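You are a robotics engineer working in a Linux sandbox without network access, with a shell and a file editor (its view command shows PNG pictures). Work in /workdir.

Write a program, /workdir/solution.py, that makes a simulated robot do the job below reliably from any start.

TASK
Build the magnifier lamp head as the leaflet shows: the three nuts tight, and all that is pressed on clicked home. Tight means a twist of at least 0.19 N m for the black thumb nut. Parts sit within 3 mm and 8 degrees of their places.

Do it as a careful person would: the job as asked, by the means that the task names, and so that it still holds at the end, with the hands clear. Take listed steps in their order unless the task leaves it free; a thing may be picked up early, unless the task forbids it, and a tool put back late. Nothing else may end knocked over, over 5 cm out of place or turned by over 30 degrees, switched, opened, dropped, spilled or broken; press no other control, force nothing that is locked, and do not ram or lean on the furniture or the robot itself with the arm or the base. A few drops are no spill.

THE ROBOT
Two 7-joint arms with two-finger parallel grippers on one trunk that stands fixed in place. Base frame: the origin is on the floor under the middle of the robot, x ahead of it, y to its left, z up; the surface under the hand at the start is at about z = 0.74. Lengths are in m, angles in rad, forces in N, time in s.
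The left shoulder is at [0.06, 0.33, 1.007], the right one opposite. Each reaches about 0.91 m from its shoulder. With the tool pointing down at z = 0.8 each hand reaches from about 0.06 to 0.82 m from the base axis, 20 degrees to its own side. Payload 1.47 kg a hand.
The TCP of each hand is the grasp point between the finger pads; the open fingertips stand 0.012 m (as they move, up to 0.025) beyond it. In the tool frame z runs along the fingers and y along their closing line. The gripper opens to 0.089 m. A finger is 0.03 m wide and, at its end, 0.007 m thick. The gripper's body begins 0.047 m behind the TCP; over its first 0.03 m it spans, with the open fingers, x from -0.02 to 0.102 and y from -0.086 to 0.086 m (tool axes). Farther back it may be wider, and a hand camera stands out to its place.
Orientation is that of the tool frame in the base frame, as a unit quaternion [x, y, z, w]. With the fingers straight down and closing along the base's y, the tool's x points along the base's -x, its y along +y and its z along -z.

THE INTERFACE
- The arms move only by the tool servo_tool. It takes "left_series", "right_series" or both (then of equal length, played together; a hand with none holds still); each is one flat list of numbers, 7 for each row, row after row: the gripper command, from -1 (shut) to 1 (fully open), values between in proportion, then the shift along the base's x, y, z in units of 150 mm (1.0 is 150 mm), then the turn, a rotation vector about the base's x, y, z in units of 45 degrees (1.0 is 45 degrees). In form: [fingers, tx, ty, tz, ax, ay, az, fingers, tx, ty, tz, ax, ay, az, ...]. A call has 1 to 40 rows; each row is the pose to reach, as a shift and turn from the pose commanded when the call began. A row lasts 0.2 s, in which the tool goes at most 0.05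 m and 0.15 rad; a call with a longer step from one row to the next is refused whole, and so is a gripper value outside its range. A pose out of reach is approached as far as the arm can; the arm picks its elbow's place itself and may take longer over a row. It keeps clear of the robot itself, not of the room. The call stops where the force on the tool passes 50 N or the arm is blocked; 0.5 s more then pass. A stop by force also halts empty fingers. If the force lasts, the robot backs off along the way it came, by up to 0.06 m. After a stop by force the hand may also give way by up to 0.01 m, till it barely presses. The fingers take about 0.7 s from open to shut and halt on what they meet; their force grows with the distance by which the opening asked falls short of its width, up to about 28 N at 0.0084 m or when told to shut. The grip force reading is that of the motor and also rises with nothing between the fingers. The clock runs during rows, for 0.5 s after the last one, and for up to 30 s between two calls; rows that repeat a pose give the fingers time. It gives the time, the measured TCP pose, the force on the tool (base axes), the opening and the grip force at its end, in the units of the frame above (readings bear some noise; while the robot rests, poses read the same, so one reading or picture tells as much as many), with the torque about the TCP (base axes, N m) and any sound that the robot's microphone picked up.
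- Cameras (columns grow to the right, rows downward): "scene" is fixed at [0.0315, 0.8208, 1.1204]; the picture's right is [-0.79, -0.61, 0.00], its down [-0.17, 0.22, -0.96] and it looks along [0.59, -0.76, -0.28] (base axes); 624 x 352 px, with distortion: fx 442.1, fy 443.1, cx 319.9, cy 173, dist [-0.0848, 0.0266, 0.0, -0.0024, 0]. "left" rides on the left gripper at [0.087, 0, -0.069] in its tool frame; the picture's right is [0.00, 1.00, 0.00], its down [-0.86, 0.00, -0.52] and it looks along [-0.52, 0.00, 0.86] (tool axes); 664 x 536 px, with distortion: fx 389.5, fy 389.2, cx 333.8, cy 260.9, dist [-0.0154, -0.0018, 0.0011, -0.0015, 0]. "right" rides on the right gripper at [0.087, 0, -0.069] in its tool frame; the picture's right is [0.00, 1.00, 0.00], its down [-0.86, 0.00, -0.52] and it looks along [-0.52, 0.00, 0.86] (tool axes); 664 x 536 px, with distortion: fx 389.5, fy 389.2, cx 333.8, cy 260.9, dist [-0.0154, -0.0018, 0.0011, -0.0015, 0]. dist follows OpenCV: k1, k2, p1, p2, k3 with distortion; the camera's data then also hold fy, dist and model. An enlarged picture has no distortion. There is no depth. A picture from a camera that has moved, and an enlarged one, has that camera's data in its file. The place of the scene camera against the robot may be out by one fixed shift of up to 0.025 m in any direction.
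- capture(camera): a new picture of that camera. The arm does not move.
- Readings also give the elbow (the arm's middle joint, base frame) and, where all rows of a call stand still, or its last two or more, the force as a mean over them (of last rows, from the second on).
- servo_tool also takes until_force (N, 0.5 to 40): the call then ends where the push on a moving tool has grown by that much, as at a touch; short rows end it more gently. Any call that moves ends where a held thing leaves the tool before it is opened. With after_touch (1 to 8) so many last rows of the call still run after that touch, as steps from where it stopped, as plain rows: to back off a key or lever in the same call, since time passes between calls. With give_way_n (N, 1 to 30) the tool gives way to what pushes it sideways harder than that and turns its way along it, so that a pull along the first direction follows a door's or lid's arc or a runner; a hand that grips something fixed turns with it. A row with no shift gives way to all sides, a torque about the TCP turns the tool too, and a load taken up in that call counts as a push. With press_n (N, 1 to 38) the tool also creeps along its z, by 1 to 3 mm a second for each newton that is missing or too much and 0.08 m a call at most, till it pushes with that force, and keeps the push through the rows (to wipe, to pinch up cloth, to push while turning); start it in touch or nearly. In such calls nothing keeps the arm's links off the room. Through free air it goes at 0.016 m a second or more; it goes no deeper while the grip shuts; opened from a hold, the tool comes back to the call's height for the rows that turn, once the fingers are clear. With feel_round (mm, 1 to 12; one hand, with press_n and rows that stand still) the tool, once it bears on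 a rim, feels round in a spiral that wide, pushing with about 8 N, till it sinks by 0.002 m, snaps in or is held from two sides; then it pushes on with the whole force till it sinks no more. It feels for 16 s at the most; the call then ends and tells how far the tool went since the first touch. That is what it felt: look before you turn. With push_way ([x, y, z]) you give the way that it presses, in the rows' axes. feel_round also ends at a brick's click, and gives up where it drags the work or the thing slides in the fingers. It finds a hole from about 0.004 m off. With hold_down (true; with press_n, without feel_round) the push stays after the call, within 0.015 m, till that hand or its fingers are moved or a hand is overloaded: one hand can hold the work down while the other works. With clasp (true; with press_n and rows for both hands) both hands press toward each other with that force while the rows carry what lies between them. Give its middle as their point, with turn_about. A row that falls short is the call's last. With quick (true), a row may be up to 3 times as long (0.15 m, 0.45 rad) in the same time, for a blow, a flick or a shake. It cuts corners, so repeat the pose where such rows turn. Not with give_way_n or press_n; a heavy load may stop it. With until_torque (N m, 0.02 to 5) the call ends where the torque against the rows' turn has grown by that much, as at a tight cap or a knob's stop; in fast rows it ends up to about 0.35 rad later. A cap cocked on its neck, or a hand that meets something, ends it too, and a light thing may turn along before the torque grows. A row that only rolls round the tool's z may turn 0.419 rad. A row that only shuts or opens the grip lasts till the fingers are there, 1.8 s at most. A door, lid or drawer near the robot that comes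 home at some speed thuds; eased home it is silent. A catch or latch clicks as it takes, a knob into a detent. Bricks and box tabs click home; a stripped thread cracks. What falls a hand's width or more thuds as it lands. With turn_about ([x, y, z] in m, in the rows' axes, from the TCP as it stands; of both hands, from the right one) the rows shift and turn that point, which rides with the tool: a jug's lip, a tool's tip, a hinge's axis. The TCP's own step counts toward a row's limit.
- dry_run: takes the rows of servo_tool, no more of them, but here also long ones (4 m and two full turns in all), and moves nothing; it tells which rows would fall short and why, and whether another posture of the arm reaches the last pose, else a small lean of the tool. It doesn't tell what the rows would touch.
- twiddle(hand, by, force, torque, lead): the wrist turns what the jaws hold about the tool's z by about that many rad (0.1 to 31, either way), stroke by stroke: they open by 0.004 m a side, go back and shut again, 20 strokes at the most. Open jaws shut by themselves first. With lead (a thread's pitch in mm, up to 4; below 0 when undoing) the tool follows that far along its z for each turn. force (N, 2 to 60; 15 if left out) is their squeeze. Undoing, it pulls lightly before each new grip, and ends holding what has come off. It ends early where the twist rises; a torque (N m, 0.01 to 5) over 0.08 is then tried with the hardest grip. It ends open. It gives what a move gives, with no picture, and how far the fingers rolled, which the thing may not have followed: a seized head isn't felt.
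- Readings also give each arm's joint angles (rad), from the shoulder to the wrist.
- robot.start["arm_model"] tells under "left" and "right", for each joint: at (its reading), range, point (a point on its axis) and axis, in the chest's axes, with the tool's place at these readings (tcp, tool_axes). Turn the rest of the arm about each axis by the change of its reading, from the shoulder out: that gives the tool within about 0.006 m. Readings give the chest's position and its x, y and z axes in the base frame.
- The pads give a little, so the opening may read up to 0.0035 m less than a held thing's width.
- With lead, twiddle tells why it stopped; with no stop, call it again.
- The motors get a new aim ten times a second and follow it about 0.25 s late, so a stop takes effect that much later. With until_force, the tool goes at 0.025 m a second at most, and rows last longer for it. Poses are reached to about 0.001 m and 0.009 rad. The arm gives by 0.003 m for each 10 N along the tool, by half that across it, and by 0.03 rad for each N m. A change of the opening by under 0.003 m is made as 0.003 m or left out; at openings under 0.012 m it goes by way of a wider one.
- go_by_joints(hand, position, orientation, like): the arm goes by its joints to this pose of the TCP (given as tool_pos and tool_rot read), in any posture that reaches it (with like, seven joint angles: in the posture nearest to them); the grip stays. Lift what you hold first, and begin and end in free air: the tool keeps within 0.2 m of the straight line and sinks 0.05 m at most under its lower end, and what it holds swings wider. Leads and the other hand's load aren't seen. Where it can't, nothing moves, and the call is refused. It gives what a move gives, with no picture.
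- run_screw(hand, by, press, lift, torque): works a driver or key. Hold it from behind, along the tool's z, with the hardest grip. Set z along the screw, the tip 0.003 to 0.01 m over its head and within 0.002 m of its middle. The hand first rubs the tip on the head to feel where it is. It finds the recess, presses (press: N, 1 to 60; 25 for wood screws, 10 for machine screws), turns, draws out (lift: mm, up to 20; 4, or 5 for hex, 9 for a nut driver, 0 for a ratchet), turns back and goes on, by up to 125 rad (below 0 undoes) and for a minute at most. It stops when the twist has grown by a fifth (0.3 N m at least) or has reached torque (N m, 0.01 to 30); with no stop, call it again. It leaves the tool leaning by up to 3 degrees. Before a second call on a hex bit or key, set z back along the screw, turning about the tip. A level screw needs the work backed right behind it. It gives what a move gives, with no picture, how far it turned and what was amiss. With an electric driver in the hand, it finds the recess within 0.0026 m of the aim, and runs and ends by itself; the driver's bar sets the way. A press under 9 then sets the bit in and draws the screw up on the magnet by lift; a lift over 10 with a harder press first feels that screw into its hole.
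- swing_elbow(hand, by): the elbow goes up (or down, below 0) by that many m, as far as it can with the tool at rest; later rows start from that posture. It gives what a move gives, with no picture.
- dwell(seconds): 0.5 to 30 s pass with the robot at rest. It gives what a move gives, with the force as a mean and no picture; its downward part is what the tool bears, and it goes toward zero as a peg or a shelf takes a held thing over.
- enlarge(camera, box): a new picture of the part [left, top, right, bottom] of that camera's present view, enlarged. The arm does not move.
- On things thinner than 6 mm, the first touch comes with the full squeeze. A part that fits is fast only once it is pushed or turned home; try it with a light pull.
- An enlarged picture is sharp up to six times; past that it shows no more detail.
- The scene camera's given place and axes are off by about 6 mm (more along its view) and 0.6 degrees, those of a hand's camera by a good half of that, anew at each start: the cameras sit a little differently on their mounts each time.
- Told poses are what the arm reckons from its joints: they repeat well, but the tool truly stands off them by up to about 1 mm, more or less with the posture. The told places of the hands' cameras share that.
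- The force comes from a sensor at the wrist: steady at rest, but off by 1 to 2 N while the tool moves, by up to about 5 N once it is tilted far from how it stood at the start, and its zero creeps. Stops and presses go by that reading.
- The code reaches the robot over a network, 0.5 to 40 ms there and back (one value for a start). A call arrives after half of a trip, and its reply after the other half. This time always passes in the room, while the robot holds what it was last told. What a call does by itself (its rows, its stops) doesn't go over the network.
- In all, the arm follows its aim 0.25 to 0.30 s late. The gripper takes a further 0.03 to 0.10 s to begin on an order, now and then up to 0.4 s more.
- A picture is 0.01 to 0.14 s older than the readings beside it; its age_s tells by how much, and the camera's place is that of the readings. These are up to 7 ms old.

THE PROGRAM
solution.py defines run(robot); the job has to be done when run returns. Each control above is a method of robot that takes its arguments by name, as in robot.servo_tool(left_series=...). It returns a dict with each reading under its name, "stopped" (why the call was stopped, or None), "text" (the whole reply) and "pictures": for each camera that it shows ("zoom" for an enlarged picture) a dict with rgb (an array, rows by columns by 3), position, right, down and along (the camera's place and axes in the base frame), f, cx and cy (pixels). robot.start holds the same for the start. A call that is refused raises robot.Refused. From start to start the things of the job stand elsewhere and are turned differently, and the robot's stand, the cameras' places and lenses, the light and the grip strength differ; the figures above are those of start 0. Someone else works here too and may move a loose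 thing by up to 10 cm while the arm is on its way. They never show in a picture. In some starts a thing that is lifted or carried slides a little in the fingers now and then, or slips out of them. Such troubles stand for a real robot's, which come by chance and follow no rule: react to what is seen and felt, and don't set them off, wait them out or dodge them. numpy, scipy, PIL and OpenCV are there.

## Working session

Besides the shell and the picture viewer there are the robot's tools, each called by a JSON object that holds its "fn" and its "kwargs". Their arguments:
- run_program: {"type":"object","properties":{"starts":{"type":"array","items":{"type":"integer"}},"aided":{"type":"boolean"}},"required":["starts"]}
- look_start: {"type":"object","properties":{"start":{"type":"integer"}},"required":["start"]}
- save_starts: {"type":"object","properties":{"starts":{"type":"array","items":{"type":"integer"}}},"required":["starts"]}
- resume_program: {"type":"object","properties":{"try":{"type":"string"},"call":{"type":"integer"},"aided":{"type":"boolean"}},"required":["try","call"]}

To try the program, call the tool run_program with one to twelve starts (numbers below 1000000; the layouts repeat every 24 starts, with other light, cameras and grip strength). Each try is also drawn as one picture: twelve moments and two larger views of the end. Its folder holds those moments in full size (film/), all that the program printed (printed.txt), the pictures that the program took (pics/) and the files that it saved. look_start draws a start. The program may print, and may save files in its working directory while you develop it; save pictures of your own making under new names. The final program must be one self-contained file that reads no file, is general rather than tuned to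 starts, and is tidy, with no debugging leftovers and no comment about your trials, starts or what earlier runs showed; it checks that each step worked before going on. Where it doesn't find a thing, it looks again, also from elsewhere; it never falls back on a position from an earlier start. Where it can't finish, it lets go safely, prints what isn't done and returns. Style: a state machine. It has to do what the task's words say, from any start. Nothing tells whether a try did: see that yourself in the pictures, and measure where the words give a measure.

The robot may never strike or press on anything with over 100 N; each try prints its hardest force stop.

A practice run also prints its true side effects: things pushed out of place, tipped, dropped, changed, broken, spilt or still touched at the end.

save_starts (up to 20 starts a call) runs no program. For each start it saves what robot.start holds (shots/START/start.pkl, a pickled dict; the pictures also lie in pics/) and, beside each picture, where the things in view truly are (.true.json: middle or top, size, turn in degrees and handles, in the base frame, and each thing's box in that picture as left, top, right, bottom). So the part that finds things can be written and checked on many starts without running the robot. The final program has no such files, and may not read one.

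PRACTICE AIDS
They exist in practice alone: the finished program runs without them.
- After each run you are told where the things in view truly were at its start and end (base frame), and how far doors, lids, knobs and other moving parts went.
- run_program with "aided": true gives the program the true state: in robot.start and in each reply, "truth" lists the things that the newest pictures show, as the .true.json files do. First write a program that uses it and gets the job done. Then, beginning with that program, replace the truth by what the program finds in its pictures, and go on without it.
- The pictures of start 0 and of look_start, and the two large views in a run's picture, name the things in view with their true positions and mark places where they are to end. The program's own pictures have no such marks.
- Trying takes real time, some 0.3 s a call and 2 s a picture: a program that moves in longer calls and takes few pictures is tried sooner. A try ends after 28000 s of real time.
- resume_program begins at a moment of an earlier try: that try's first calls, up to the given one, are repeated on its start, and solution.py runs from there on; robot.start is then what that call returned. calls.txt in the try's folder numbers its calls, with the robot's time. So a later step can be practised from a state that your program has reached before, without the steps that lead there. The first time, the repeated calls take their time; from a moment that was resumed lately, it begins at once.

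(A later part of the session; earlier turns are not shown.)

```bash
cd /workdir && cat src/g_job.py
```

```text
# ---------------------------------------------------------------------------------------------
# The state machine
# ---------------------------------------------------------------------------------------------

SNUG_TORQUE = 0.11
TIGHT_TORQUE = 0.26
THREAD_PITCH = 1.0
NUT_OPENING = 30 * MM
MOST_SETBACKS = 10
MOST_PICKS = 10


class State(enum.Enum):
    """Each state is worked by the method of Job with its name, which gives the next state."""
    EXPLORE = enum.auto()
    CALIBRATE = enum.auto()
    SURVEY = enum.auto()
    DRAW_NEAR = enum.auto()
    CHOOSE = enum.auto()
    INSPECT = enum.auto()
    DECIDE = enum.auto()
    PICK = enum.auto()
    SET_DOWN = enum.auto()
    ALIGN = enum.auto()
    INSERT = enum.auto()
    RUN_DOWN = enum.auto()
    TIGHTEN = enum.auto()
    PRESS = enum.auto()
    PRESS_WITH_BOTH = enum.auto()
    TICK_OFF = enum.auto()
    RECOVER = enum.auto()
    GIVE_UP = enum.auto()
    FINISH = enum.auto()
    DONE = enum.auto()


class Job:
    def __init__(self, robot):
        readings = dict(robot.start)
        self.robot = robot
        self.arms = [Arm(robot, side, readings) for side in ("left", "right")]
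        self.arms[0].partner, self.arms[1].partner = self.arms[::-1]
        self.uncalibrated = list(self.arms)
        self.bench = self.planner = None
        self.open_seats = list(LEAFLET)
        self.twists_due = [(seat, torque) for torque in (SNUG_TORQUE, TIGHT_TORQUE, TIGHT_TORQUE)
                           for seat in LEAFLET if seat.kind is NUT]
        self.thing = self.plan = self.hunch = None
        self.inspector = None
        self.second_opinion = False
        self.carrying = False
        self.setbacks = self.picks = 0

    def run(self):
        state = State.EXPLORE
        while state is not State.DONE:
            try:
                state = getattr(self, state.name.lower())()
            except (Trouble, self.robot.Refused) as trouble:
                state = self.setback(state, trouble)

    def setback(self, state, trouble):
        print(f"{state.name}: {trouble}")
        self.setbacks += 1
        if state is State.FINISH and self.setbacks > MOST_SETBACKS:
            return State.DONE
        if state is State.GIVE_UP:
            return State.FINISH
        return State.GIVE_UP if self.setbacks > MOST_SETBACKS else State.RECOVER

    @property
    def seat(self):
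        return self.open_seats[0]

    @property
    def target(self):
        return self.bench.housing @ self.seat.pose().p

    def use(self, arm):
        """Gives the bench to this arm; the other one gets out of its way."""
        arm.partner.park()
        self.arm = arm
        return arm

    def nearest_arm(self, point):
        return min(self.arms, key=lambda arm: apart(point, arm.shoulder) - 0.03 * (arm is self.arm))

    # Getting to know the bench

    def explore(self):
        """Finds the housing anywhere in front of the robot."""
        for (x, y), arm in itertools.product(((0.36, 0.1), (0.25, 0.1), (0.5, 0.25)), self.arms):
            self.use(arm).travel(Pose((x, y * arm.sign, 1.05), attitude(np.pi + 0.15 * arm.sign)))
            chart = Chart((x - 0.15, -0.45), (x + 0.55, 0.45))
            for guess in chart.search([arm.look()], HOUSING, MAT_Z)[:2]:
                arm.travel(arm.vantage(guess.p, -120 * DEG * arm.sign, 0.17))
                result = find_housing([arm.look()], guess, loose=True)
                if result:
                    self.bench = Bench(level((*result.pose.p[:2], MAT_Z), result.pose.yaw))
                    self.planner = Planner(self.bench, self.arms)
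                    return State.CALIBRATE
        raise Trouble("the housing is not in sight")

    def calibrate(self):
        """Learns how each camera sits on its hand, and its colour cast."""
        for arm in sorted(self.uncalibrated, key=lambda arm: arm is not self.arm):
            self.use(arm)
            centre = self.bench.housing.p + 0.01 * UP
            aside = np.cross(UP, heading(azimuth(centre - arm.shoulder)))
            stations = [(-130, 0.17, 0.05), (-90, 0.17, -0.05), (-45, 0.10, 0), (0, 0.17, 0),
                        (50, 0.17, 0), (90, 0.10, 0), (130, 0.17, 0)]
            views = []
            for twist, distance, offset in stations[::1 if arm.twist < 0 else -1]:
                arm.travel(arm.vantage(centre + offset * aside, twist * DEG, distance))
                views.append(arm.look())
            result = calibrate(views, self.bench.housing, [])
            if result is None:
                self.bench = None
                raise Trouble(f"the {arm.side} camera does not see the housing well")
            arm.camera.correction, self.bench.housing = result
            mat = np.concatenate([view.rgb[view.painted(MAT_BLUE) > 0] for view in views])
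            gains = MAT_RGB / np.median(mat, axis=0)
            arm.camera.balance = gains / gains.mean()
            self.uncalibrated.remove(arm)
        return State.SURVEY

    def survey(self):
        """Looks over the whole bench; after a setback from other places and farther round."""
        centre = self.bench.mat[1].p if self.bench.mat else self.bench.housing.p + (0.04, 0, 0)
        swing = 25 * DEG * (0, 1, -1)[self.setbacks % 3]
        views = []
        for arm in sorted(self.arms, key=lambda arm: arm is not self.arm):
            self.use(arm)
            way = 1 if arm.twist < 0 else -1
            for offset, twist in ((0.35, -90), (0.11, -90), (0.11, 90), (0.35, 90)):
                point = centre + (-0.02, offset * arm.sign, 0)
                arm.travel(arm.vantage(point, way * twist * DEG + swing, 0.25))
                views.append(arm.look())
        if self.bench.mat is None:
            self.bench.find_mat(views)
        else:
            self.relocate(views)
        kinds = list(dict.fromkeys(seat.kind for seat in self.open_seats))
        self.bench.take_stock(views, kinds, 0.035 if self.setbacks < 2 else 0.12)
        if self.picks:
            self.hunch = Thing(self.seat.kind, self.bench.housing @ self.seat.pose())
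            self.bench.things.insert(0, self.hunch)
        return State.DRAW_NEAR

    def relocate(self, views):
        """Finds the housing anew, in case that it has been moved."""
        bench = self.bench
        for guess in [bench.housing, *bench.chart(0.1).search(views, HOUSING, MAT_Z)[:2]]:
            arm = self.use(self.nearest_arm(guess.p))
            arm.travel(arm.vantage(guess.p, 0.0, 0.15))
            near = level(guess.p, bench.housing.yaw)
            cover = [(shape, near @ bench.housing.inverse() @ at) for shape, at in bench.cover()]
            result = find_housing([arm.look()], near, cover)
            if result:
                bench.housing = level(result.pose.p, result.pose.yaw)
                return
        raise Trouble("the housing is not in sight")

    def draw_near(self):
        """Pulls the housing by its rim where a stud is too far for an upright hand."""
        bench = self.bench
        shift = self.planner.for_drawing_near() if self.twists_due else None
        if shift is None:
            return State.CHOOSE
        arm = self.use(self.nearest_arm(bench.housing.p + 10 * shift))
        arm.opening = 0.016

        def pinch():
            corner = np.array([-16, 98.8, 20.5]) * MM
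            spin = azimuth(shift) - np.pi / 2
            return level(bench.housing.p, spin) @ tool_at(corner, 0.0, 4 * MM)

        arm.travel(arm.overhead(pinch()))
        bench.locate([arm.look()])
        arm.approach(pinch().shifted(0.012 * UP))
        arm.settle(pinch().shifted(0.012 * UP), 0.6 * MM)
        arm.approach(pinch())
        arm.grip(0.0)
        arm.shift(shift * (1 + 1.5 * MM / np.linalg.norm(shift)), 3 * MM, until_force=20)
        arm.grip(0.016)
        arm.rise()
        before, bench.housing = bench.housing, bench.housing.shifted(shift)
        bench.locate([arm.look()])
        if apart(before.p, bench.housing.p) < 0.5 * np.linalg.norm(shift):
            raise Trouble("the housing did not come along")
        return State.DRAW_NEAR

    # Fetching a part

    def choose(self):
        """Takes up the next step of the leaflet."""
        if self.twists_due and not any(seat.kind is NUT for seat in self.open_seats):
            return State.TIGHTEN
        if not self.open_seats:
            return State.FINISH
        things = [thing for thing in self.bench.things if thing.kind is self.seat.kind]
        if not things:
            raise Trouble(f"no {self.seat.kind.name} is in sight")
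        self.thing = min(things, key=lambda thing: (apart(thing.middle, self.target) > 0.012,
                                                    self.bench.doubts(thing)))
        self.inspector = self.nearest_arm(self.thing.middle)
        return State.INSPECT

    def examine(self, arm, thing):
        """Learns how the thing lies; if it is not there, it is struck off the list."""
        shape = thing.kind.shape
        distance = 0.085 if shape.radius < 0.1 else 0.13
        point = thing.middle.copy()
        views = arm.look_round(point, shape.radius + 0.03, distance)
        if apart(point, self.bench.housing.p) < 0.07:
            self.bench.locate(views, [(shape, thing.pose)])
        at_seat = thing.kind is self.seat.kind and apart(point, self.target) < 0.012
        pose = self.bench.recognise(views, thing, self.seat if at_seat else None)
        if pose is None or self.bench.has_twin(thing, pose @ shape.middle):
            self.bench.things.remove(thing)
            self.bench.phantoms.append(thing)
            return False
        thing.pose, thing.known = pose, True
        if pose.tilt < 3 * DEG:
            thing.pose = level(thing.middle - shape.middle, pose.yaw)
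        return True

    def inspect(self):
        arm, thing = self.use(self.inspector), self.thing
        if not self.examine(arm, thing):
            if thing is self.hunch:
                return State.CHOOSE
            raise Trouble(f"the {thing.kind.name} is not where it was")
        for other in self.bench.unknown_neighbours(thing):
            self.examine(arm, other)
        return State.DECIDE

    def decide(self):
        """Decides what the part needs next."""
        thing, seat = self.thing, self.seat
        if self.bench.sits_in(thing, seat):
            down = self.bench.misfit(thing.pose, seat)[1] < seat.home + 1.8
            if seat.kind.fixing is Fixing.LAID or (seat.kind is NUT and down):
                return State.TICK_OFF
            self.picks += 1
            return self.fastening() if self.picks <= MOST_PICKS else State.GIVE_UP
        self.plan = (self.planner.to_seat(thing, seat, self.inspector)
                     or self.planner.to_rest(thing, seat))
        if self.plan is None:
            raise Trouble(f"no hand can take the {thing.kind.name}")
        if self.plan.arm is not self.inspector and not self.second_opinion:
            self.inspector, self.second_opinion = self.plan.arm, True
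            return State.INSPECT
        self.second_opinion = False
        return State.PICK

    def pick(self):
        plan, thing, bench = self.plan, self.thing, self.bench
        arm, shape = self.use(plan.arm), thing.kind.shape
        self.picks += 1
        if self.picks > MOST_PICKS:
            return State.GIVE_UP
        arm.opening = max(plan.opening, 0.045)
        hover = plan.pick.shifted(UP * 0.03)
        arm.travel(arm.overhead(hover))
        arm.approach(hover, 0.01)
        view = arm.look(thing.middle, shape.radius + 0.02)
        result = fit([view], shape, thing.pose, (3, 3, 0.3, 0.5, 0.5, 3), (3, 2, 1, 0.8, 0.8),
                     [(HOUSING, bench.housing), *bench.cover()])
        if result.share < 0.5 or apart(result.pose.p, thing.pose.p) > 2.5 * MM:
            return State.INSPECT
        arm.opening = plan.opening
        arm.settle(plan.pick.shifted(UP * 0.018), 0.7 * MM)
        arm.approach(plan.pick, 2 * MM)
        arm.settle(plan.pick, 0.4 * MM)
        arm.snapped = False
        arm.grip(0.0)
        arm.rest()
        plan.grasp = plan.grasp @ Pose((plan.pick.inverse() @ arm.pose.p) * (1, 0, 1))
        self.carrying = True
        self.feel_hold()
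        arm.rise()
        self.feel_hold()
        return State.SET_DOWN if plan.rest else State.ALIGN

    def holding(self):
        return self.carrying and -3.5 * MM < self.arm.gap - self.plan.width < 2.5 * MM

    def feel_hold(self):
        if not self.holding():
            raise Trouble(f"the fingers hold {self.arm.gap / MM:.1f} mm, not the "
                          f"{self.thing.kind.name}")

    def see_hold(self):
        """Learns from a picture how the thing sits in the fingers, for it may have slid."""
        self.feel_hold()
        arm, plan, kind = self.arm, self.plan, self.thing.kind
        expected = arm.pose @ plan.grasp.inverse()
        view = arm.look(expected @ kind.shape.middle, kind.shape.radius + 0.012)
        expected = view.tool @ plan.grasp.inverse()
        freedom = (4, 1, 4, 2, 10, 2) if kind.small else (4, 4, 4, 4, 4, 4)
        result = fit([view], kind.shape, expected, freedom, (4, 3, 2, 1.5, 1, 0.7, 0.7),
                     axes=view.tool.R)
        sight = expected @ kind.shape.middle - view.camera.p
        moved = result.pose @ kind.shape.middle - expected @ kind.shape.middle
        if kind.small and np.linalg.norm(np.cross(moved, sight)) < 1.2 * MM * np.linalg.norm(sight):
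            result = best_of([result, fit([view], kind.shape, expected, (0.5, 0.4, 0.5, 1, 1.5, 1),
                                          (1.5, 1, 0.7, 0.7), axes=view.tool.R)][::-1])
        if result.share < 0.45:
            raise Trouble(f"the {kind.name} has moved in the fingers")
        plan.grasp = result.pose.inverse() @ view.tool

    def let_go(self, opening):
        self.thing.pose = self.arm.pose @ self.plan.grasp.inverse()
        self.arm.grip(opening)
        self.carrying = False

    def set_down(self):
        """Sets the thing on a free spot of the mat."""
        arm, plan, thing = self.arm, self.plan, self.thing
        arm.travel(arm.overhead(plan.rest))
        self.feel_hold()
        if self.bench.wrist_clearance(arm.wrist_joint(plan.rest, arm.twist)[None]) < 0:
            raise Trouble("the wrist would come too near the bench")
        arm.approach(plan.rest.shifted(UP * 8 * MM))
        arm.touch_down(12 * MM, 2.5)
        self.feel_hold()
        self.let_go(plan.width + 4 * MM)
        arm.grip(plan.opening)
        arm.straighten()
        thing.known = not thing.kind.small
        self.inspector = min(self.arms, key=lambda other: apart(other.shoulder, thing.middle)
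                             + apart(other.shoulder, self.target))
        return State.INSPECT

    # Putting a part in

    def goal(self, height):
        return self.planner.at_seat(self.seat, self.plan.spin, self.plan.grasp, height)

    def held(self, view):
        return [(self.thing.kind.shape, view.tool @ self.plan.grasp.inverse())]

    def height(self):
        """How high the held part is in the housing, in mm."""
        return self.bench.misfit(self.arm.pose @ self.plan.grasp.inverse(), self.seat)[1]

    def align(self):
        """Brings the part over its seat, by the pictures."""
        arm, seat, kind = self.arm, self.seat, self.seat.kind
        for _ in range(3):
            before = self.bench.housing
            inward = before.R[:, 0] * min(84 - seat.at[0], 0) * 1.3 * MM
            arm.travel(arm.overhead(self.goal(seat.mouth).shifted(inward)))
            self.feel_hold()
            view = arm.look()
            self.bench.locate([view], self.held(view))
            if apart(before.p, self.bench.housing.p) < 0.01:
                break
        arm.move(arm.overhead(self.goal(seat.mouth)))
        arm.approach(self.goal(seat.mouth + 8), 0.01)
        self.see_hold()
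        view = arm.look()
        self.bench.refit([view], self.held(view))
        goal = self.goal(seat.entered)
        if self.planner.rate(arm, goal, (self.plan.width,), self.thing, 0.0) == -np.inf:
            raise Trouble(f"the {kind.name} sits badly in the fingers")
        return State.INSERT

    def insert(self):
        """Lowers the part; where it meets the seat's rim, it tries again a little to the side."""
        arm, seat, kind = self.arm, self.seat, self.seat.kind
        offsets = [0 * UP] + [radius * MM * heading((angle + 30 * radius) * DEG)
                              for radius in (1.1, 2.2) for angle in (0, 180, 60, 240, 120, 300)]
        start = seat.mouth + 2.5
        for offset in offsets:
            arm.approach(self.goal(start).shifted(offset), 2 * MM)
            arm.settle(self.goal(start).shifted(offset))
            self.lower()
            if kind.fixing is Fixing.PRESSED:
                arm.push((9, 17))
                if self.height() < seat.entered:
                    arm.push((24, 31))
            if arm.snapped or self.height() < seat.entered:
                self.let_go(self.plan.width + kind.letting_go)
                return self.fastening()
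            start = self.height() + 2
            arm.shift(2 * MM * UP)
        raise Trouble(f"the {kind.name} does not go in")

    def lower(self):
        """Lowers the held part into its seat for as long as a light push takes it farther."""
        for _ in range(3):
            before = self.height()
            self.arm.touch_down((before - self.seat.home + 2) * MM, 3)
            self.feel_hold()
            if self.height() < self.seat.entered or self.height() > before - 0.5:
                return

    def fastening(self):
        self.inspector = self.arm
        return {Fixing.LAID: State.INSPECT, Fixing.SCREWED: State.RUN_DOWN,
                Fixing.PRESSED: State.PRESS,
                Fixing.PRESSED_BY_BOTH: State.PRESS_WITH_BOTH}[self.seat.kind.fixing]

    def tick_off(self):
        seat = self.open_seats.pop(0)
        spin = (self.bench.housing.inverse() @ self.thing.pose).yaw
        period = 2 * np.pi / (seat.kind.symmetry or 1)
        self.bench.seated[seat] = seat.pose() @ level(yaw=round(spin / period) * period)
        wanted = [seat.kind for seat in self.open_seats]
        self.bench.things = [thing for thing in self.bench.things
                             if thing is not self.thing and thing.kind in wanted]
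        self.setbacks = self.picks = 0
        return State.CHOOSE

    # Screwing

    def stand_at(self, seat):
        """Brings an open hand round the nut; gives the tool's yaw there, from the stud's outward way."""
        def comfort(arm, flip):
            return min(arm.comfort(self.planner.at_nut(seat, flip, end * STROKE / 2))
                       for end in (1, -1)) + 0.1 * (arm is self.arm)

        arm, flip = max(itertools.product(self.arms, (0, np.pi)), key=lambda pair: comfort(*pair))
        self.arm.rise()
        self.use(arm).opening = NUT_OPENING
        arm.travel(arm.overhead(self.planner.at_nut(seat, flip)))
        self.bench.locate([arm.look()])
        arm.approach(self.planner.at_nut(seat, flip).shifted(0.02 * UP), 0.01)
        self.bench.locate([arm.look()])
        arm.settle(self.planner.at_nut(seat, flip).shifted(0.02 * UP), 0.5 * MM)
        arm.approach(self.planner.at_nut(seat, flip))
        return flip

    def stroke(self, seat, flip, torque, pace):
        """Turns the nut clockwise once; gives how far, and whether the torque ended the turn."""
        arm, start = self.arm, self.planner.at_nut(seat, flip, STROKE / 2)
        arm.move(start)
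        arm.settle(start, 0.8 * MM)
        arm.grip(0.0)
        if abs(arm.gap - NUT_WIDTH) > 2 * MM:
            raise Trouble("the fingers do not hold the nut")
        axis = (self.bench.housing @ seat.pose().p - start.p) * (1, 1, 0)
        arm.roll(-STROKE, pace, turn_about=axis.tolist(), until_torque=torque)
        result = wrap(start.yaw - arm.pose.yaw), arm.stopped is not None and arm.gap > 0.02
        arm.grip(NUT_OPENING)
        return result

    def run_down(self):
        """Turns the nut down to just over the clamp, which a nut that pulls alone would tilt."""
        seat = self.seat
        turns = (self.bench.misfit(self.thing.pose, seat)[1] - seat.home - 0.3) / THREAD_PITCH
        flip = self.stand_at(seat)
        for count in range(1, 1 + int(turns * 2 * np.pi / STROKE)):
            if self.stroke(seat, flip, SNUG_TORQUE, 0.14)[1]:
                break
            if count % 10 == 0:
                self.bench.locate([self.arm.look()])
        self.thing.pose = self.bench.housing @ seat.pose()
        self.inspector = self.arm
        return State.INSPECT

    def tighten(self):
        """Turns one nut on until it bears its torque; the nuts take turns, snug first."""
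        seat, torque = self.twists_due[0]
        flip = self.stand_at(seat)
        if not any(self.stroke(seat, flip, torque, 0.07)[1] for _ in range(20)):
            raise Trouble("a nut does not get tight")
        self.arm.rise()
        self.twists_due.pop(0)
        return State.CHOOSE

    # Pressing

    def press(self):
        """Presses the part with the fingertips until it clicks home."""
        seat, kind = self.seat, self.seat.kind
        if self.arm.snapped:
            return State.TICK_OFF
        self.arm.rise()
        arm, tool = self.planner.for_press(self.thing, seat, [self.arm, self.arm.partner])
        self.use(arm).opening = WIDE_OPEN
        arm.travel(arm.overhead(tool))
        before = self.bench.housing
        self.bench.locate([arm.look()], [(kind.shape, before @ seat.pose())])
        above = (self.bench.housing @ before.inverse() @ tool).shifted(
            UP * (seat.entered - seat.home + 3) * MM)
        arm.opening, arm.snapped = kind.straddle, False
        arm.approach(above, 0.01)
        arm.settle(above, 0.6 * MM)
        arm.touch_down((seat.entered - seat.home + 6) * MM, 3)
        arm.push((15, 24, 31, 38))
        arm.rise()
        if not arm.snapped:
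            raise Trouble(f"the {kind.name} does not click home")
        return State.TICK_OFF

    def press_with_both(self):
        """Presses a wide ring home with one hand on each side of it."""
        seat, housing = self.seat, self.bench.housing
        top = seat.entered + 9 + 4
        self.arm.rise()
        for arm in sorted(self.arms, key=lambda arm: arm is not self.arm):
            arm.opening, arm.snapped = 0.0, False
            tip = housing.p + np.array([0, 92 * arm.sign, top]) * MM
            above = Pose(tip + UP * tip_length(0.0), attitude(0.0))
            arm.travel(arm.overhead(above))
            arm.approach(above, 0.01)
            arm.settle(above, 0.8 * MM)
        left, right = self.arms
        for force in (4, 9, 14, 19, 25):
            left.servo({**left.still(4), **right.still(4)}, press_n=force, push_way=[0, 0, -1])
            if left.snapped:
                break
        for arm in self.arms:
            arm.unload()
        for arm in self.arms:
            arm.rise()
        if not left.snapped:
            raise Trouble(f"the {seat.kind.name} does not click home")
        return State.TICK_OFF

    # Setbacks and the end

    def put_away(self):
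        """Empties the hand: what it still holds is set down on the mat."""
        arm, plan = self.arm, self.plan
        if self.carrying and arm.gap > 2 * MM:
            arm.rise()
            self.thing.pose = arm.pose @ plan.grasp.inverse()
            plan.release_pitch = np.clip(pitch_of(plan.grasp.R), *PITCH_RANGE)
            rest = self.planner.rest_for(plan, [arm])
            if rest is None:
                raise Trouble(f"there is no room to set the {self.thing.kind.name} down")
            arm.travel(arm.overhead(rest))
            arm.approach(rest.shifted(UP * 0.015))
            arm.touch_down(0.02, 2.5)
        self.carrying = False
        for arm in self.arms:
            if arm.pose.p[2] < TRAVEL_Z - 4 * MM:
                arm.grip(min(arm.gap + 8 * MM, WIDE_OPEN) if arm.gap > 2 * MM else 0.0)
            arm.straighten()
            arm.opening = WIDE_OPEN

    def recover(self):
        self.put_away()
        if self.bench is None:
            return State.EXPLORE
        return State.CALIBRATE

    def give_up(self):
        self.put_away()
        return State.FINISH

    def finish(self):
        for arm in self.arms:
            arm.park()
        return State.DONE

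    def report(self):
        missing = [f"{seat.kind.name} not fitted" for seat in self.open_seats]
        missing += ["thumb nut not tight"] * len({seat for seat, _ in self.twists_due})
        print("Not done: " + ", ".join(missing) if missing else "The lamp head is built.")


def run(robot):
    job = Job(robot)
    job.run()
    job.report()
```

```bash
cd /workdir && cat src/d_arm.py dev/hooks.py
```

```text
# ---------------------------------------------------------------------------------------------
# The arms
# ---------------------------------------------------------------------------------------------

WIDE_OPEN = 0.0888
TRAVEL_Z = 0.862
WRIST_BEHIND = 0.2468
WRIST_ASIDE = 0.076
WRIST_RADIUS = 0.064
WRIST_REACH = 0.649
TWIST_LIMIT = 175 * DEG
COMPLIANCE = np.array([[0.3, 0, 0.18], [0, 0.22, 0], [0.18, 0, 0.48]]) * MM  # outward, aside, up


class Trouble(Exception):
    """A move or a look did not come out as it had to."""


class Arm:
    """One arm with its gripper and its camera."""

    def __init__(self, robot, side, readings):
        self.robot, self.side, self.readings = robot, side, readings
        self.sign = 1 if side == "left" else -1
        chest = Pose(readings["chest position"], np.transpose(readings["chest axes"]))
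        self.shoulder = chest @ readings["arm_model"][side]["point"][0]
        picture = readings["pictures"][side]
        self.camera = Camera(self.pose.inverse() @ camera_pose(picture))
        self.frame = View(picture, self.camera, self.gap)
        self.first_pose, self.first_joints = self.pose, self.reading("joint angles")
        self.partner = None
        self.opening = WIDE_OPEN
        self.stopped = None
        self.snapped = False
        self.at_rest = True

    def reading(self, name):
        return np.array(self.readings[f"{self.side}_{name}"], float)

    @property
    def pose(self):
        rotation = Rotation.from_quat(self.reading("tool_rot"))
        return Pose(self.reading("tool_pos"), rotation.as_matrix())

    @property
    def gap(self):
        return float(self.reading("finger_gap"))

    @property
    def force(self):
        return self.reading("contact_force")

    @property
    def twist(self):
        """The last joint's angle, counted anticlockwise from above."""
        return self.sign * float(self.reading("joint angles")[6])

    # What the arm can reach

    def wrist(self, pose):
        return pose.p - WRIST_BEHIND * pose.R[:, 2] - self.shoulder

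    def slack(self, pose):
        """How much farther the arm could stretch with the tool at this pose."""
        along, out = pose.R[:, 2], self.wrist(pose)
        across = np.linalg.norm(out - (out @ along) * along)
        return WRIST_REACH - np.hypot(across - WRIST_ASIDE, out @ along)

    def neutral_yaw(self, pose):
        """About the yaw at which the last joint stands in the middle of its range."""
        forearm = heading(azimuth(self.wrist(pose))) - 0.3 * UP
        return azimuth(turn(-lean_and_yaw(pose.R)[0]) @ forearm)

    def twist_at(self, pose):
        return wrap(lean_and_yaw(pose.R)[1] - self.neutral_yaw(pose))

    def wrist_joint(self, pose, twist):
        """Where the wrist's middle is, which lies to one side of the tool's axis."""
        return pose @ (-WRIST_ASIDE * heading(twist) - WRIST_BEHIND * UP)

    def comfort(self, pose):
        """At least 0 where the pose is in reach; 1 where it is far from all limits."""
        return min(1.0, (self.slack(pose) - 4 * MM) / 0.04,
                   (np.hypot(*self.wrist(pose)[:2]) - 0.1) / 0.1,
                   (TWIST_LIMIT - 15 * DEG - abs(self.twist_at(pose))) / (70 * DEG))

    def can_reach(self, goals):
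        """Asks the robot whether the hand can travel to these poses one after the other."""
        self.partner.park()
        corners = [self.pose, self.overhead(self.pose)]
        for goal in goals:
            corners += [self.overhead(goal), goal, self.overhead(goal)]
        path = self.path(corners[:-1], stride=0.3, swing=0.8)[:40]
        try:
            reply = self.robot.dry_run(**self.series(path, self.pose))
        except self.robot.Refused:
            return False
        return "fall short" not in reply["text"]

    # Paths

    def drawn_in(self, pose, slack):
        """The pose, moved toward the shoulder until the arm has this much slack."""
        return pose.shifted(heading(azimuth(self.wrist(pose))) * min(self.slack(pose) - slack, 0))

    def overhead(self, pose):
        """The nearest pose in reach at the height for travelling."""
        if pose.p[2] >= TRAVEL_Z:
            return pose
        raised = pose.at_height(TRAVEL_Z + 0.04 * (pose.R[2, 2] > -0.6))
        return self.drawn_in(raised, min(self.slack(pose), 8 * MM))

    def path(self, corners, stride=0.045, swing=0.14):
        """Poses from corner to corner, turning the way that keeps the last joint in its range."""
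        poses, twist = [], self.twist
        for a, b in zip(corners, corners[1:]):
            (lean_a, yaw_a), (lean_b, yaw_b) = lean_and_yaw(a.R), lean_and_yaw(b.R)
            swivel = wrap(self.neutral_yaw(b) - self.neutral_yaw(a))
            roll = wrap(twist + yaw_b - yaw_a - swivel) - twist + swivel
            twist += roll - swivel
            count = max(np.linalg.norm(b.p - a.p) / stride,
                        np.hypot(1.2 * np.linalg.norm(lean_b - lean_a), roll) / swing, 1)
            poses += [Pose(a.p + t * (b.p - a.p),
                           turn(lean_a + t * (lean_b - lean_a)) @ attitude(yaw_a + t * roll))
                      for t in np.linspace(0, 1, int(np.ceil(count)) + 1)[1:]]
        return poses

    def rows(self, steps):
        fingers = float(np.clip(2 * self.opening / WIDE_OPEN - 1, -1, 1))
        return {f"{self.side}_series": [float(value) for shift, rotation in steps for value in
                                        (fingers, *(shift / 0.15), *(rotation / (np.pi / 4)))]}

    def still(self, rows):
        return self.rows([(np.zeros(3), np.zeros(3))] * rows)

    def series(self, path, start):
        return self.rows([(pose.p - start.p, turn_vector(pose.R @ start.R.T)) for pose in path])

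    # Moves

    def servo(self, series, **options):
        reply = self.robot.servo_tool(**series, **options)
        self.readings.update(reply)
        self.stopped, self.at_rest = reply["stopped"], False
        self.listen(reply)

    def listen(self, reply):
        heard = reply["text"].partition("heard")[2].partition("\n")[0]
        self.snapped = self.snapped or "snap" in heard or "click" in heard

    def rest(self):
        """Waits until the arm stands still, so that readings and pictures agree."""
        if not self.at_rest:
            reply = self.robot.dwell(seconds=0.5)
            self.readings.update(reply)
            self.listen(reply)
            self.at_rest = True

    def follow(self, path, **options):
        """Runs a path in calls of at most 40 rows and less than half a turn each."""
        start = self.pose
        while path:
            turns = [np.linalg.norm(turn_vector(pose.R @ start.R.T)) for pose in path[:40]]
            count = next((i for i, angle in enumerate(turns) if angle > 2.9), len(turns))
            self.servo(self.series(path[:count], start), **options)
            if self.stopped:
                return
            start, path = path[count - 1], path[count:]

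    def move(self, goal, stride=0.045, **options):
        self.follow(self.path([self.pose, goal], stride), **options)

    def shift(self, by, stride=0.045, **options):
        self.move(self.pose.shifted(by), stride, **options)

    def miss(self, goal):
        return (np.linalg.norm(goal.p - self.pose.p),
                np.linalg.norm(turn_vector(goal.R @ self.pose.R.T)))

    def is_at(self, goal):
        distance, angle = self.miss(goal)
        return not self.stopped and distance < 0.02 and angle < 0.1

    def expect(self, goal):
        if not self.is_at(goal):
            raise Trouble(f"the {self.side} hand did not get where it was sent")

    def rise(self):
        """Goes up to the height for travelling, straight up at first."""
        here = self.pose
        if here.p[2] < TRAVEL_Z - 4 * MM:
            clear = here.at_height(min(here.p[2] + 0.025, TRAVEL_Z))
            self.follow(self.path([here, clear], 0.013) + self.path([clear, self.overhead(here)]))
            self.expect(self.overhead(here))

    def straighten(self):
        """Rises, and brings a tool that leans far upright without rolling it."""
        self.rise()
        if self.pose.R[2, 2] > -0.8:
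            upright = Pose(self.pose.p, attitude(lean_and_yaw(self.pose.R)[1]))
            self.move(self.drawn_in(upright, 0.03))

    def unwind(self):
        """Gets the arm out of a cramped posture, back into the one in which it began."""
        self.move(Pose(self.first_pose.p, self.pose.R))
        self.readings.update(self.robot.go_by_joints(
            hand=self.side, position=self.first_pose.p.tolist(), like=self.first_joints.tolist(),
            orientation=Rotation.from_matrix(self.first_pose.R).as_quat().tolist()))

    def travel(self, goal):
        """Up, across at a safe height, and down to the goal."""
        self.rise()
        above = self.overhead(goal)
        self.move(above)
        if not self.is_at(above):
            self.unwind()
            self.move(above)
        self.expect(above)
        if goal.R[2, 2] < -0.8 and abs(wrap(self.twist - self.twist_at(self.pose))) > 14 * DEG:
            self.readings.update(self.robot.swing_elbow(hand=self.side, by=0.15))
        if goal.p[2] < TRAVEL_Z:
            self.move(goal)
            self.expect(goal)

    def settle(self, goal, within=0.3 * MM):
        """Corrects the tool's place until it is this near to the goal, as seen from above."""
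        for attempt in range(7):
            self.rest()
            off = apart(self.pose.p, goal.p) - within - attempt * 0.04 * MM
            distance, angle = self.miss(goal)
            if off < 0 and distance < within + 0.7 * MM and angle < 0.6 * DEG:
                return
            self.move(goal)
        if distance > 3 * MM or angle > 2 * DEG:
            raise Trouble(f"the {self.side} hand does not settle")

    def approach(self, goal, stride=4 * MM):
        """Goes to a pose close to things, and stops at once if it touches any."""
        for _ in range(3):
            self.move(goal, stride, until_force=5)
            if not self.stopped:
                return
        if self.miss(goal)[0] > 1.5 * MM:
            raise Trouble(f"something is in the way of the {self.side} hand")

    def touch_down(self, depth, force):
        """Sinks by this much at the most, until the tool meets this force."""
        self.shift(-UP * depth, 1.5 * MM, until_force=force)
        self.rest()

    @property
    def outward(self):
        return heading(azimuth(self.wrist(self.pose)))

    def push(self, forces):
        """Presses down with one force after the other until something snaps, and then eases off.

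        An arm that presses also bends outward, so it aims inward and gives way sideways.
        """
        for force in forces:
            if not self.snapped:
                self.servo(self.still(4), press_n=force, give_way_n=3,
                           push_way=(-UP - 0.27 * self.outward).tolist())
        self.unload()

    def unload(self):
        """Gives way to the force on the tool until little of it is left."""
        axes = level(yaw=azimuth(self.outward)).R
        for _ in range(3):
            if np.linalg.norm(self.force) > 3.5:
                self.shift(0.8 * axes @ COMPLIANCE @ axes.T @ self.force)

    def grip(self, opening):
        self.opening = opening
        self.servo(self.still(1))

    def roll(self, angle, pace=0.41, **options):
        """Turns the tool about its own axis; above 0 is anticlockwise as seen from above."""
        parts = np.linspace(0, 1, int(np.ceil(abs(angle) / pace)) + 1)[1:]
        self.servo(self.rows([(0 * UP, -self.pose.R[:, 2] * angle * t) for t in parts]), **options)

    def park(self):
        home = self.shoulder + (0.25, 0.12 * self.sign, 0.0)
        if np.linalg.norm(self.pose.p - home) > 0.02:
            twist = np.clip(self.twist, -100 * DEG, 100 * DEG)
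            self.travel(Pose(home, attitude(azimuth(home - self.shoulder) + twist)))

    # Looks

    def look(self, centre=None, radius=None):
        """A picture of the whole view, or an enlarged one of a ball about this centre."""
        self.rest()
        frame = self.frame
        height, width = frame.rgb.shape[:2]
        box = np.array([0.0, 0.0, width, height])
        if centre is not None:
            point = (self.pose @ self.camera.mount @ self.camera.correction).inverse() @ centre
            half = np.minimum(frame.f * radius / point[2] * np.array([width / height, 1]),
                              box[2:] / 2)
            middle = np.clip(point[:2] / point[2] * frame.f + frame.c, half, box[2:] - half)
            box = np.concatenate([middle - half, middle + half])
        reply = self.robot.enlarge(camera=self.side, box=[int(round(edge)) for edge in box])
        return View(reply["pictures"]["zoom"], self.camera, self.gap)

    def vantage(self, point, twist, distance):
        """A pose in reach whose tool axis runs through the point, leaning as little as it can."""
        outward = azimuth(point - self.shoulder)
        for lean in np.arange(0, 50, 4) * DEG:
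            R = turn(np.cross(heading(outward), UP) * lean) @ attitude(outward + twist)
            pose = Pose(point - distance * R[:, 2], R)
            if self.slack(pose.at_height(max(pose.p[2], TRAVEL_Z))) > 12 * MM:
                break
        return pose

    def look_round(self, point, radius, distance=0.085, twists=(-115, 0, 115)):
        """Enlarged pictures of a point from several sides."""
        twists = np.multiply(twists, DEG)[::1 if self.twist < 0 else -1]
        self.rise()
        self.opening = WIDE_OPEN
        self.travel(self.vantage(point, twists[0], distance))
        views = [self.look(point, radius)]
        for step in np.diff(twists):
            self.roll(step)
            views.append(self.look(point, radius))
        return views


# ===== development hooks =====
import pickle, time as _time, traceback
MAXSET = 0
STARTS = {(0.468, 0.257, 0.997): 3, (0.412, 0.211, 1.097): 8, (0.453, 0.246, 1.016): 5, (0.456, 0.081, 1.023): 17, (0.363, 0.144, 1.086): 9, (0.443, 0.137, 1.003): 2, (0.462, 0.238, 1.066): 11, (0.415, 0.206, 1.088): 25, (0.381, 0.091, 1.097): 13, (0.451, 0.106, 1.005): 6, (0.442, 0.137, 1.019): 14, (0.381, 0.091, 1.078): 19, (0.465, 0.287, 1.018): 24, (0.423, 0.188, 1.004): 7, (0.424, 0.186, 1.007): 0, (0.411, 0.211, 1.048): 10, (0.365, 0.142, 1.082): 18, (0.367, 0.136, 1.09): 15, (0.447, 0.122, 1.043): 12, (0.461, 0.031, 1.013): 16, (0.42, 0.194, 1.043): 4, (0.439, 0.148, 1.015): 1}
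np.set_printoptions(precision=1, suppress=True, linewidth=200)
_LOG = open('log.txt', 'w'); _VIEWS = []; _J = {}
def L(*a):
    j = _J.get('job'); t = j.arms[0].readings['time_s'] if j else 0
    print(f'{t:7.1f}', *a, file=_LOG, flush=True)
def ps(p): return f"{p.p*1e3} tilt {p.tilt/DEG:.1f} az {azimuth(p.R[:,2])/DEG:.0f} yaw {p.yaw/DEG:.1f}"
def truth_of(name, near):
    if not _J['aided']: return ''
    ts = [t for t in _J['truth'] if name.split()[-1] in t['name'] and name.split()[0] in t['name']]
    t = min(ts, key=lambda t: np.linalg.norm(np.subtract(t['centre'], near)), default=None)
    return f"TRUE {np.array(t['centre'])*1e3} T{t['tilt']} y{t['yaw']}" if t else 'TRUE none'
class Rb:
    def __init__(s, r): s.r = r; s.n = 0
    def __getattr__(s, n):
        f = getattr(s.r, n)
        if n in ('Refused', 'start'): return f
        def g(**k):
            s.n += 1
            try: r = f(**k)
            except s.r.Refused as e: L('   REFUSED', n, str(e)[:200]); raise
            if r.get('truth') and n == 'enlarge': _J['truth'] = r['truth']
            if n == 'go_by_joints': L('   JOINTS', k['hand'], r['stopped'])
            if n == 'swing_elbow': L('   swing', k['hand'], r[k['hand'] + '_elbow'], round(r[k['hand'] + '_joint angles'][6] / DEG), r['stopped'])
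            if n == 'dry_run':
                if 'fall short' in r['text']: L('   dry', r['text'][:110].replace('\n', '|').replace(' hand would fall short:',''))
                return r
            ex = ' | '.join(l for l in r['text'].split('\n') if not l.startswith(('left_', 'right_', 'chest', 'time_s', 'left joints', 'right joints', 'stops so far')))
            opts = {a: b for a, b in k.items() if not a.endswith('series') and a not in ('push_way', 'give_way_n', 'turn_about')}
            if n == 'servo_tool' and (ex or 'press_n' in opts or VERBOSE):
                for h in ('left', 'right'):
                    if h + '_series' in k: L(f'   #{s.n}', h[0], opts, np.array(r[h + '_tool_pos']) * 1e3, 'F', r[h + '_contact_force'], 'Tz', r[h + '_torque'][2], 'gap', r[h + '_finger_gap'], ex.replace("the force on the tool changed by as much as was asked; the commanded pos","TOUCH")[:(60 if "TOUCH" in ex or "changed by" in ex else 150)])
            return r
        return g
def _wrap(cls, name, after):
    f = getattr(cls, name)
    def g(self, *a, **k):
        t = _time.process_time(); r = f(self, *a, **k); after(self, r, _time.process_time() - t, *a, **k); return r
    setattr(cls, name, g)
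_View = View.__init__
def _vinit(self, picture, camera, gap):
    _View(self, picture, camera, gap); self.n = len(_VIEWS)
    _VIEWS.append(dict(pic={**picture, 'rgb': cv2.imencode('.jpg', picture['rgb'], [1, 97])[1]}, mount=(camera.mount.p, camera.mount.R), corr=(camera.correction.p, camera.correction.R), balance=camera.balance, gap=gap, state=_J.get('state')))
View.__init__ = _vinit
_fit = fit
def fit(views, shape, pose, *a, **k):
    r = _fit(views, shape, pose, *a, **k)
    import sys
    who = sys._getframe(1).f_code.co_name
    if who in ('refit', 'see_hold', 'pick', 'recognise'):
        d = (r.pose @ shape.middle - pose @ shape.middle) * 1e3; w = turn_vector(r.pose.R @ pose.R.T) / DEG
        if who == 'see_hold': d, w = d @ views[0].tool.R, w @ views[0].tool.R
        L('  fit', who, [v.n for v in views], f'{r.matched}/{r.visible}', 'moved', d, w, 'at', r.pose @ shape.middle * 1e3 if shape not in (HOUSING, HOODED_HOUSING) else r.pose.p * 1e3)
        _VIEWS[views[0].n].setdefault('fits', []).append((who, [v.n for v in views], next((k.name for k in KINDS if k.shape is shape), 'housing'), r.pose.p, r.pose.R))
    return r
_wrap(Bench, 'recognise', lambda s, r, t, views, th, *a: L('  recognise', th.kind.name, [v.n for v in views], r and (r @ th.kind.shape.middle * 1e3, round(r.tilt / DEG, 1), round(r.yaw / DEG, 1)), 'was', th.middle * 1e3, truth_of(th.kind.name, th.middle), f'{t:.1f}s'))
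_wrap(Bench, 'take_stock', lambda s, r, t, views, *a: L('  stock', [v.n for v in views], ' '.join(f"{th.kind.name[:6]}({th.middle[0]*1e3:.0f},{th.middle[1]*1e3:.0f})" for th in s.things), 'housing', ps(s.housing), 'mat', s.mat[1].p * 1e3, s.mat[0].solids[0].high * 1e3, round(s.mat[1].yaw / DEG, 2), f'{t:.1f}s'))
def _plan(s, p, t, *a):
    L('  plan', p and f"{p.arm.side} merit {p.merit:.2f} w {p.width*1e3:.0f} pick {p.pick.p*1e3} pitch {pitch_of(p.pick.R)/DEG:.0f} twist {p.arm.twist_at(p.pick)/DEG:.0f} spin {p.spin and round(p.spin/DEG)} rest {p.rest and (p.rest.p*1e3, round(p.release_pitch/DEG), round(p.arm.twist_at(p.rest)/DEG))}", f'{t:.1f}s')
_wrap(Planner, 'to_seat', _plan); _wrap(Planner, 'to_rest', _plan)
_roll = Arm.roll
def _r(s, angle, *a, **k):
    y, F0, T0 = s.pose.yaw, s.force, s.reading('torque')[2]
    _roll(s, angle, *a, **k)
    if 'until_torque' in k: L('  stroke', round(wrap(y - s.pose.yaw) / DEG, 1), s.pose.p * 1e3, F0, T0, s.force, s.reading('torque')[2], s.gap, 'STOP' if s.stopped else '')
Arm.roll = _r
_wrap(Arm, 'push', lambda s, r, t, f: L('  pushed', f, s.pose.p * 1e3, s.force, s.snapped, 'height %.1f' % _J['job'].height() if _J['job'].carrying else ''))
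_wrap(Arm, 'touch_down', lambda s, r, t, d, f: L('  touch', f, s.pose.p * 1e3, s.force, 'height %.1f' % _J['job'].height() if _J['job'].carrying and _J['state'] == 'INSERT' else ''))
_tick = Job.tick_off
def _t(s):
    k, m = s.seat.kind, s.bench.housing @ s.seat.pose() @ s.seat.kind.shape.middle
    if _J['aided'] and k.fixing in (Fixing.PRESSED, Fixing.PRESSED_BY_BOTH): s.arm.rise(); s.arm.look(); L('  DONE', k.name, m * 1e3, truth_of(k.name, m))
    r = _tick(s)
    if STEPS: s.bench.things = _J.pop('keep', s.bench.things)
    return r
def _t2(s):
    _J['keep'] = [t for t in s.bench.things if t is not s.thing and any(q.kind is t.kind and q not in s.bench.seated and q is not s.seat for q in LEAFLET)]
    return _t(s)
Job.tick_off = _t2
def run(robot):
    rb = Rb(robot); job = Job(rb); _J.update(job=job, aided='truth' in robot.start, truth=[])
    start = STARTS[min(STARTS, key=lambda k: np.linalg.norm(np.subtract(k, robot.start['left_tool_pos'])))]
    steps = STEPS.get(start) if isinstance(STEPS, dict) else STEPS
    if steps:
        job.open_seats = [LEAFLET[i] for i in steps]
        if 3 not in steps: job.twists_due = []
        _ts = Bench.take_stock
        Bench.take_stock = lambda s, views, kinds, margin: _ts(s, views, [k for k in KINDS if any(seat.kind is k and seat not in s.seated for seat in LEAFLET)], margin)
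    for st in State:
        if st is State.DONE: continue
        def mk(st, f):
            def g():
                _J['state'] = st.name; a = job.arm
                L(st.name, job.open_seats[0].kind.name if job.open_seats else '', f'#{rb.n}', a.side[0], f'tw {a.twist/DEG:.0f}/{a.twist_at(a.pose)/DEG:.0f} elbow {a.reading("elbow")[2]:.2f}')
                if (a.readings['time_s'] > LIMIT or job.setbacks > MAXSET) and st not in (State.FINISH, State.GIVE_UP): return State.FINISH
                try: return f()
                except Trouble as e: L('TROUBLE', e); raise
            return g
        setattr(job, st.name.lower(), mk(st, getattr(job, st.name.lower())))
    try: job.run(); print('open', len(job.open_seats), 'slack', len(job.twists_due))
    except Exception: L(traceback.format_exc()); print(traceback.format_exc()[-600:])
    finally:
        pickle.dump(_VIEWS, open('views.pkl', 'wb')); print('time', job.arms[0].readings['time_s'], 'calls', rb.n, 'views', len(_VIEWS))
```

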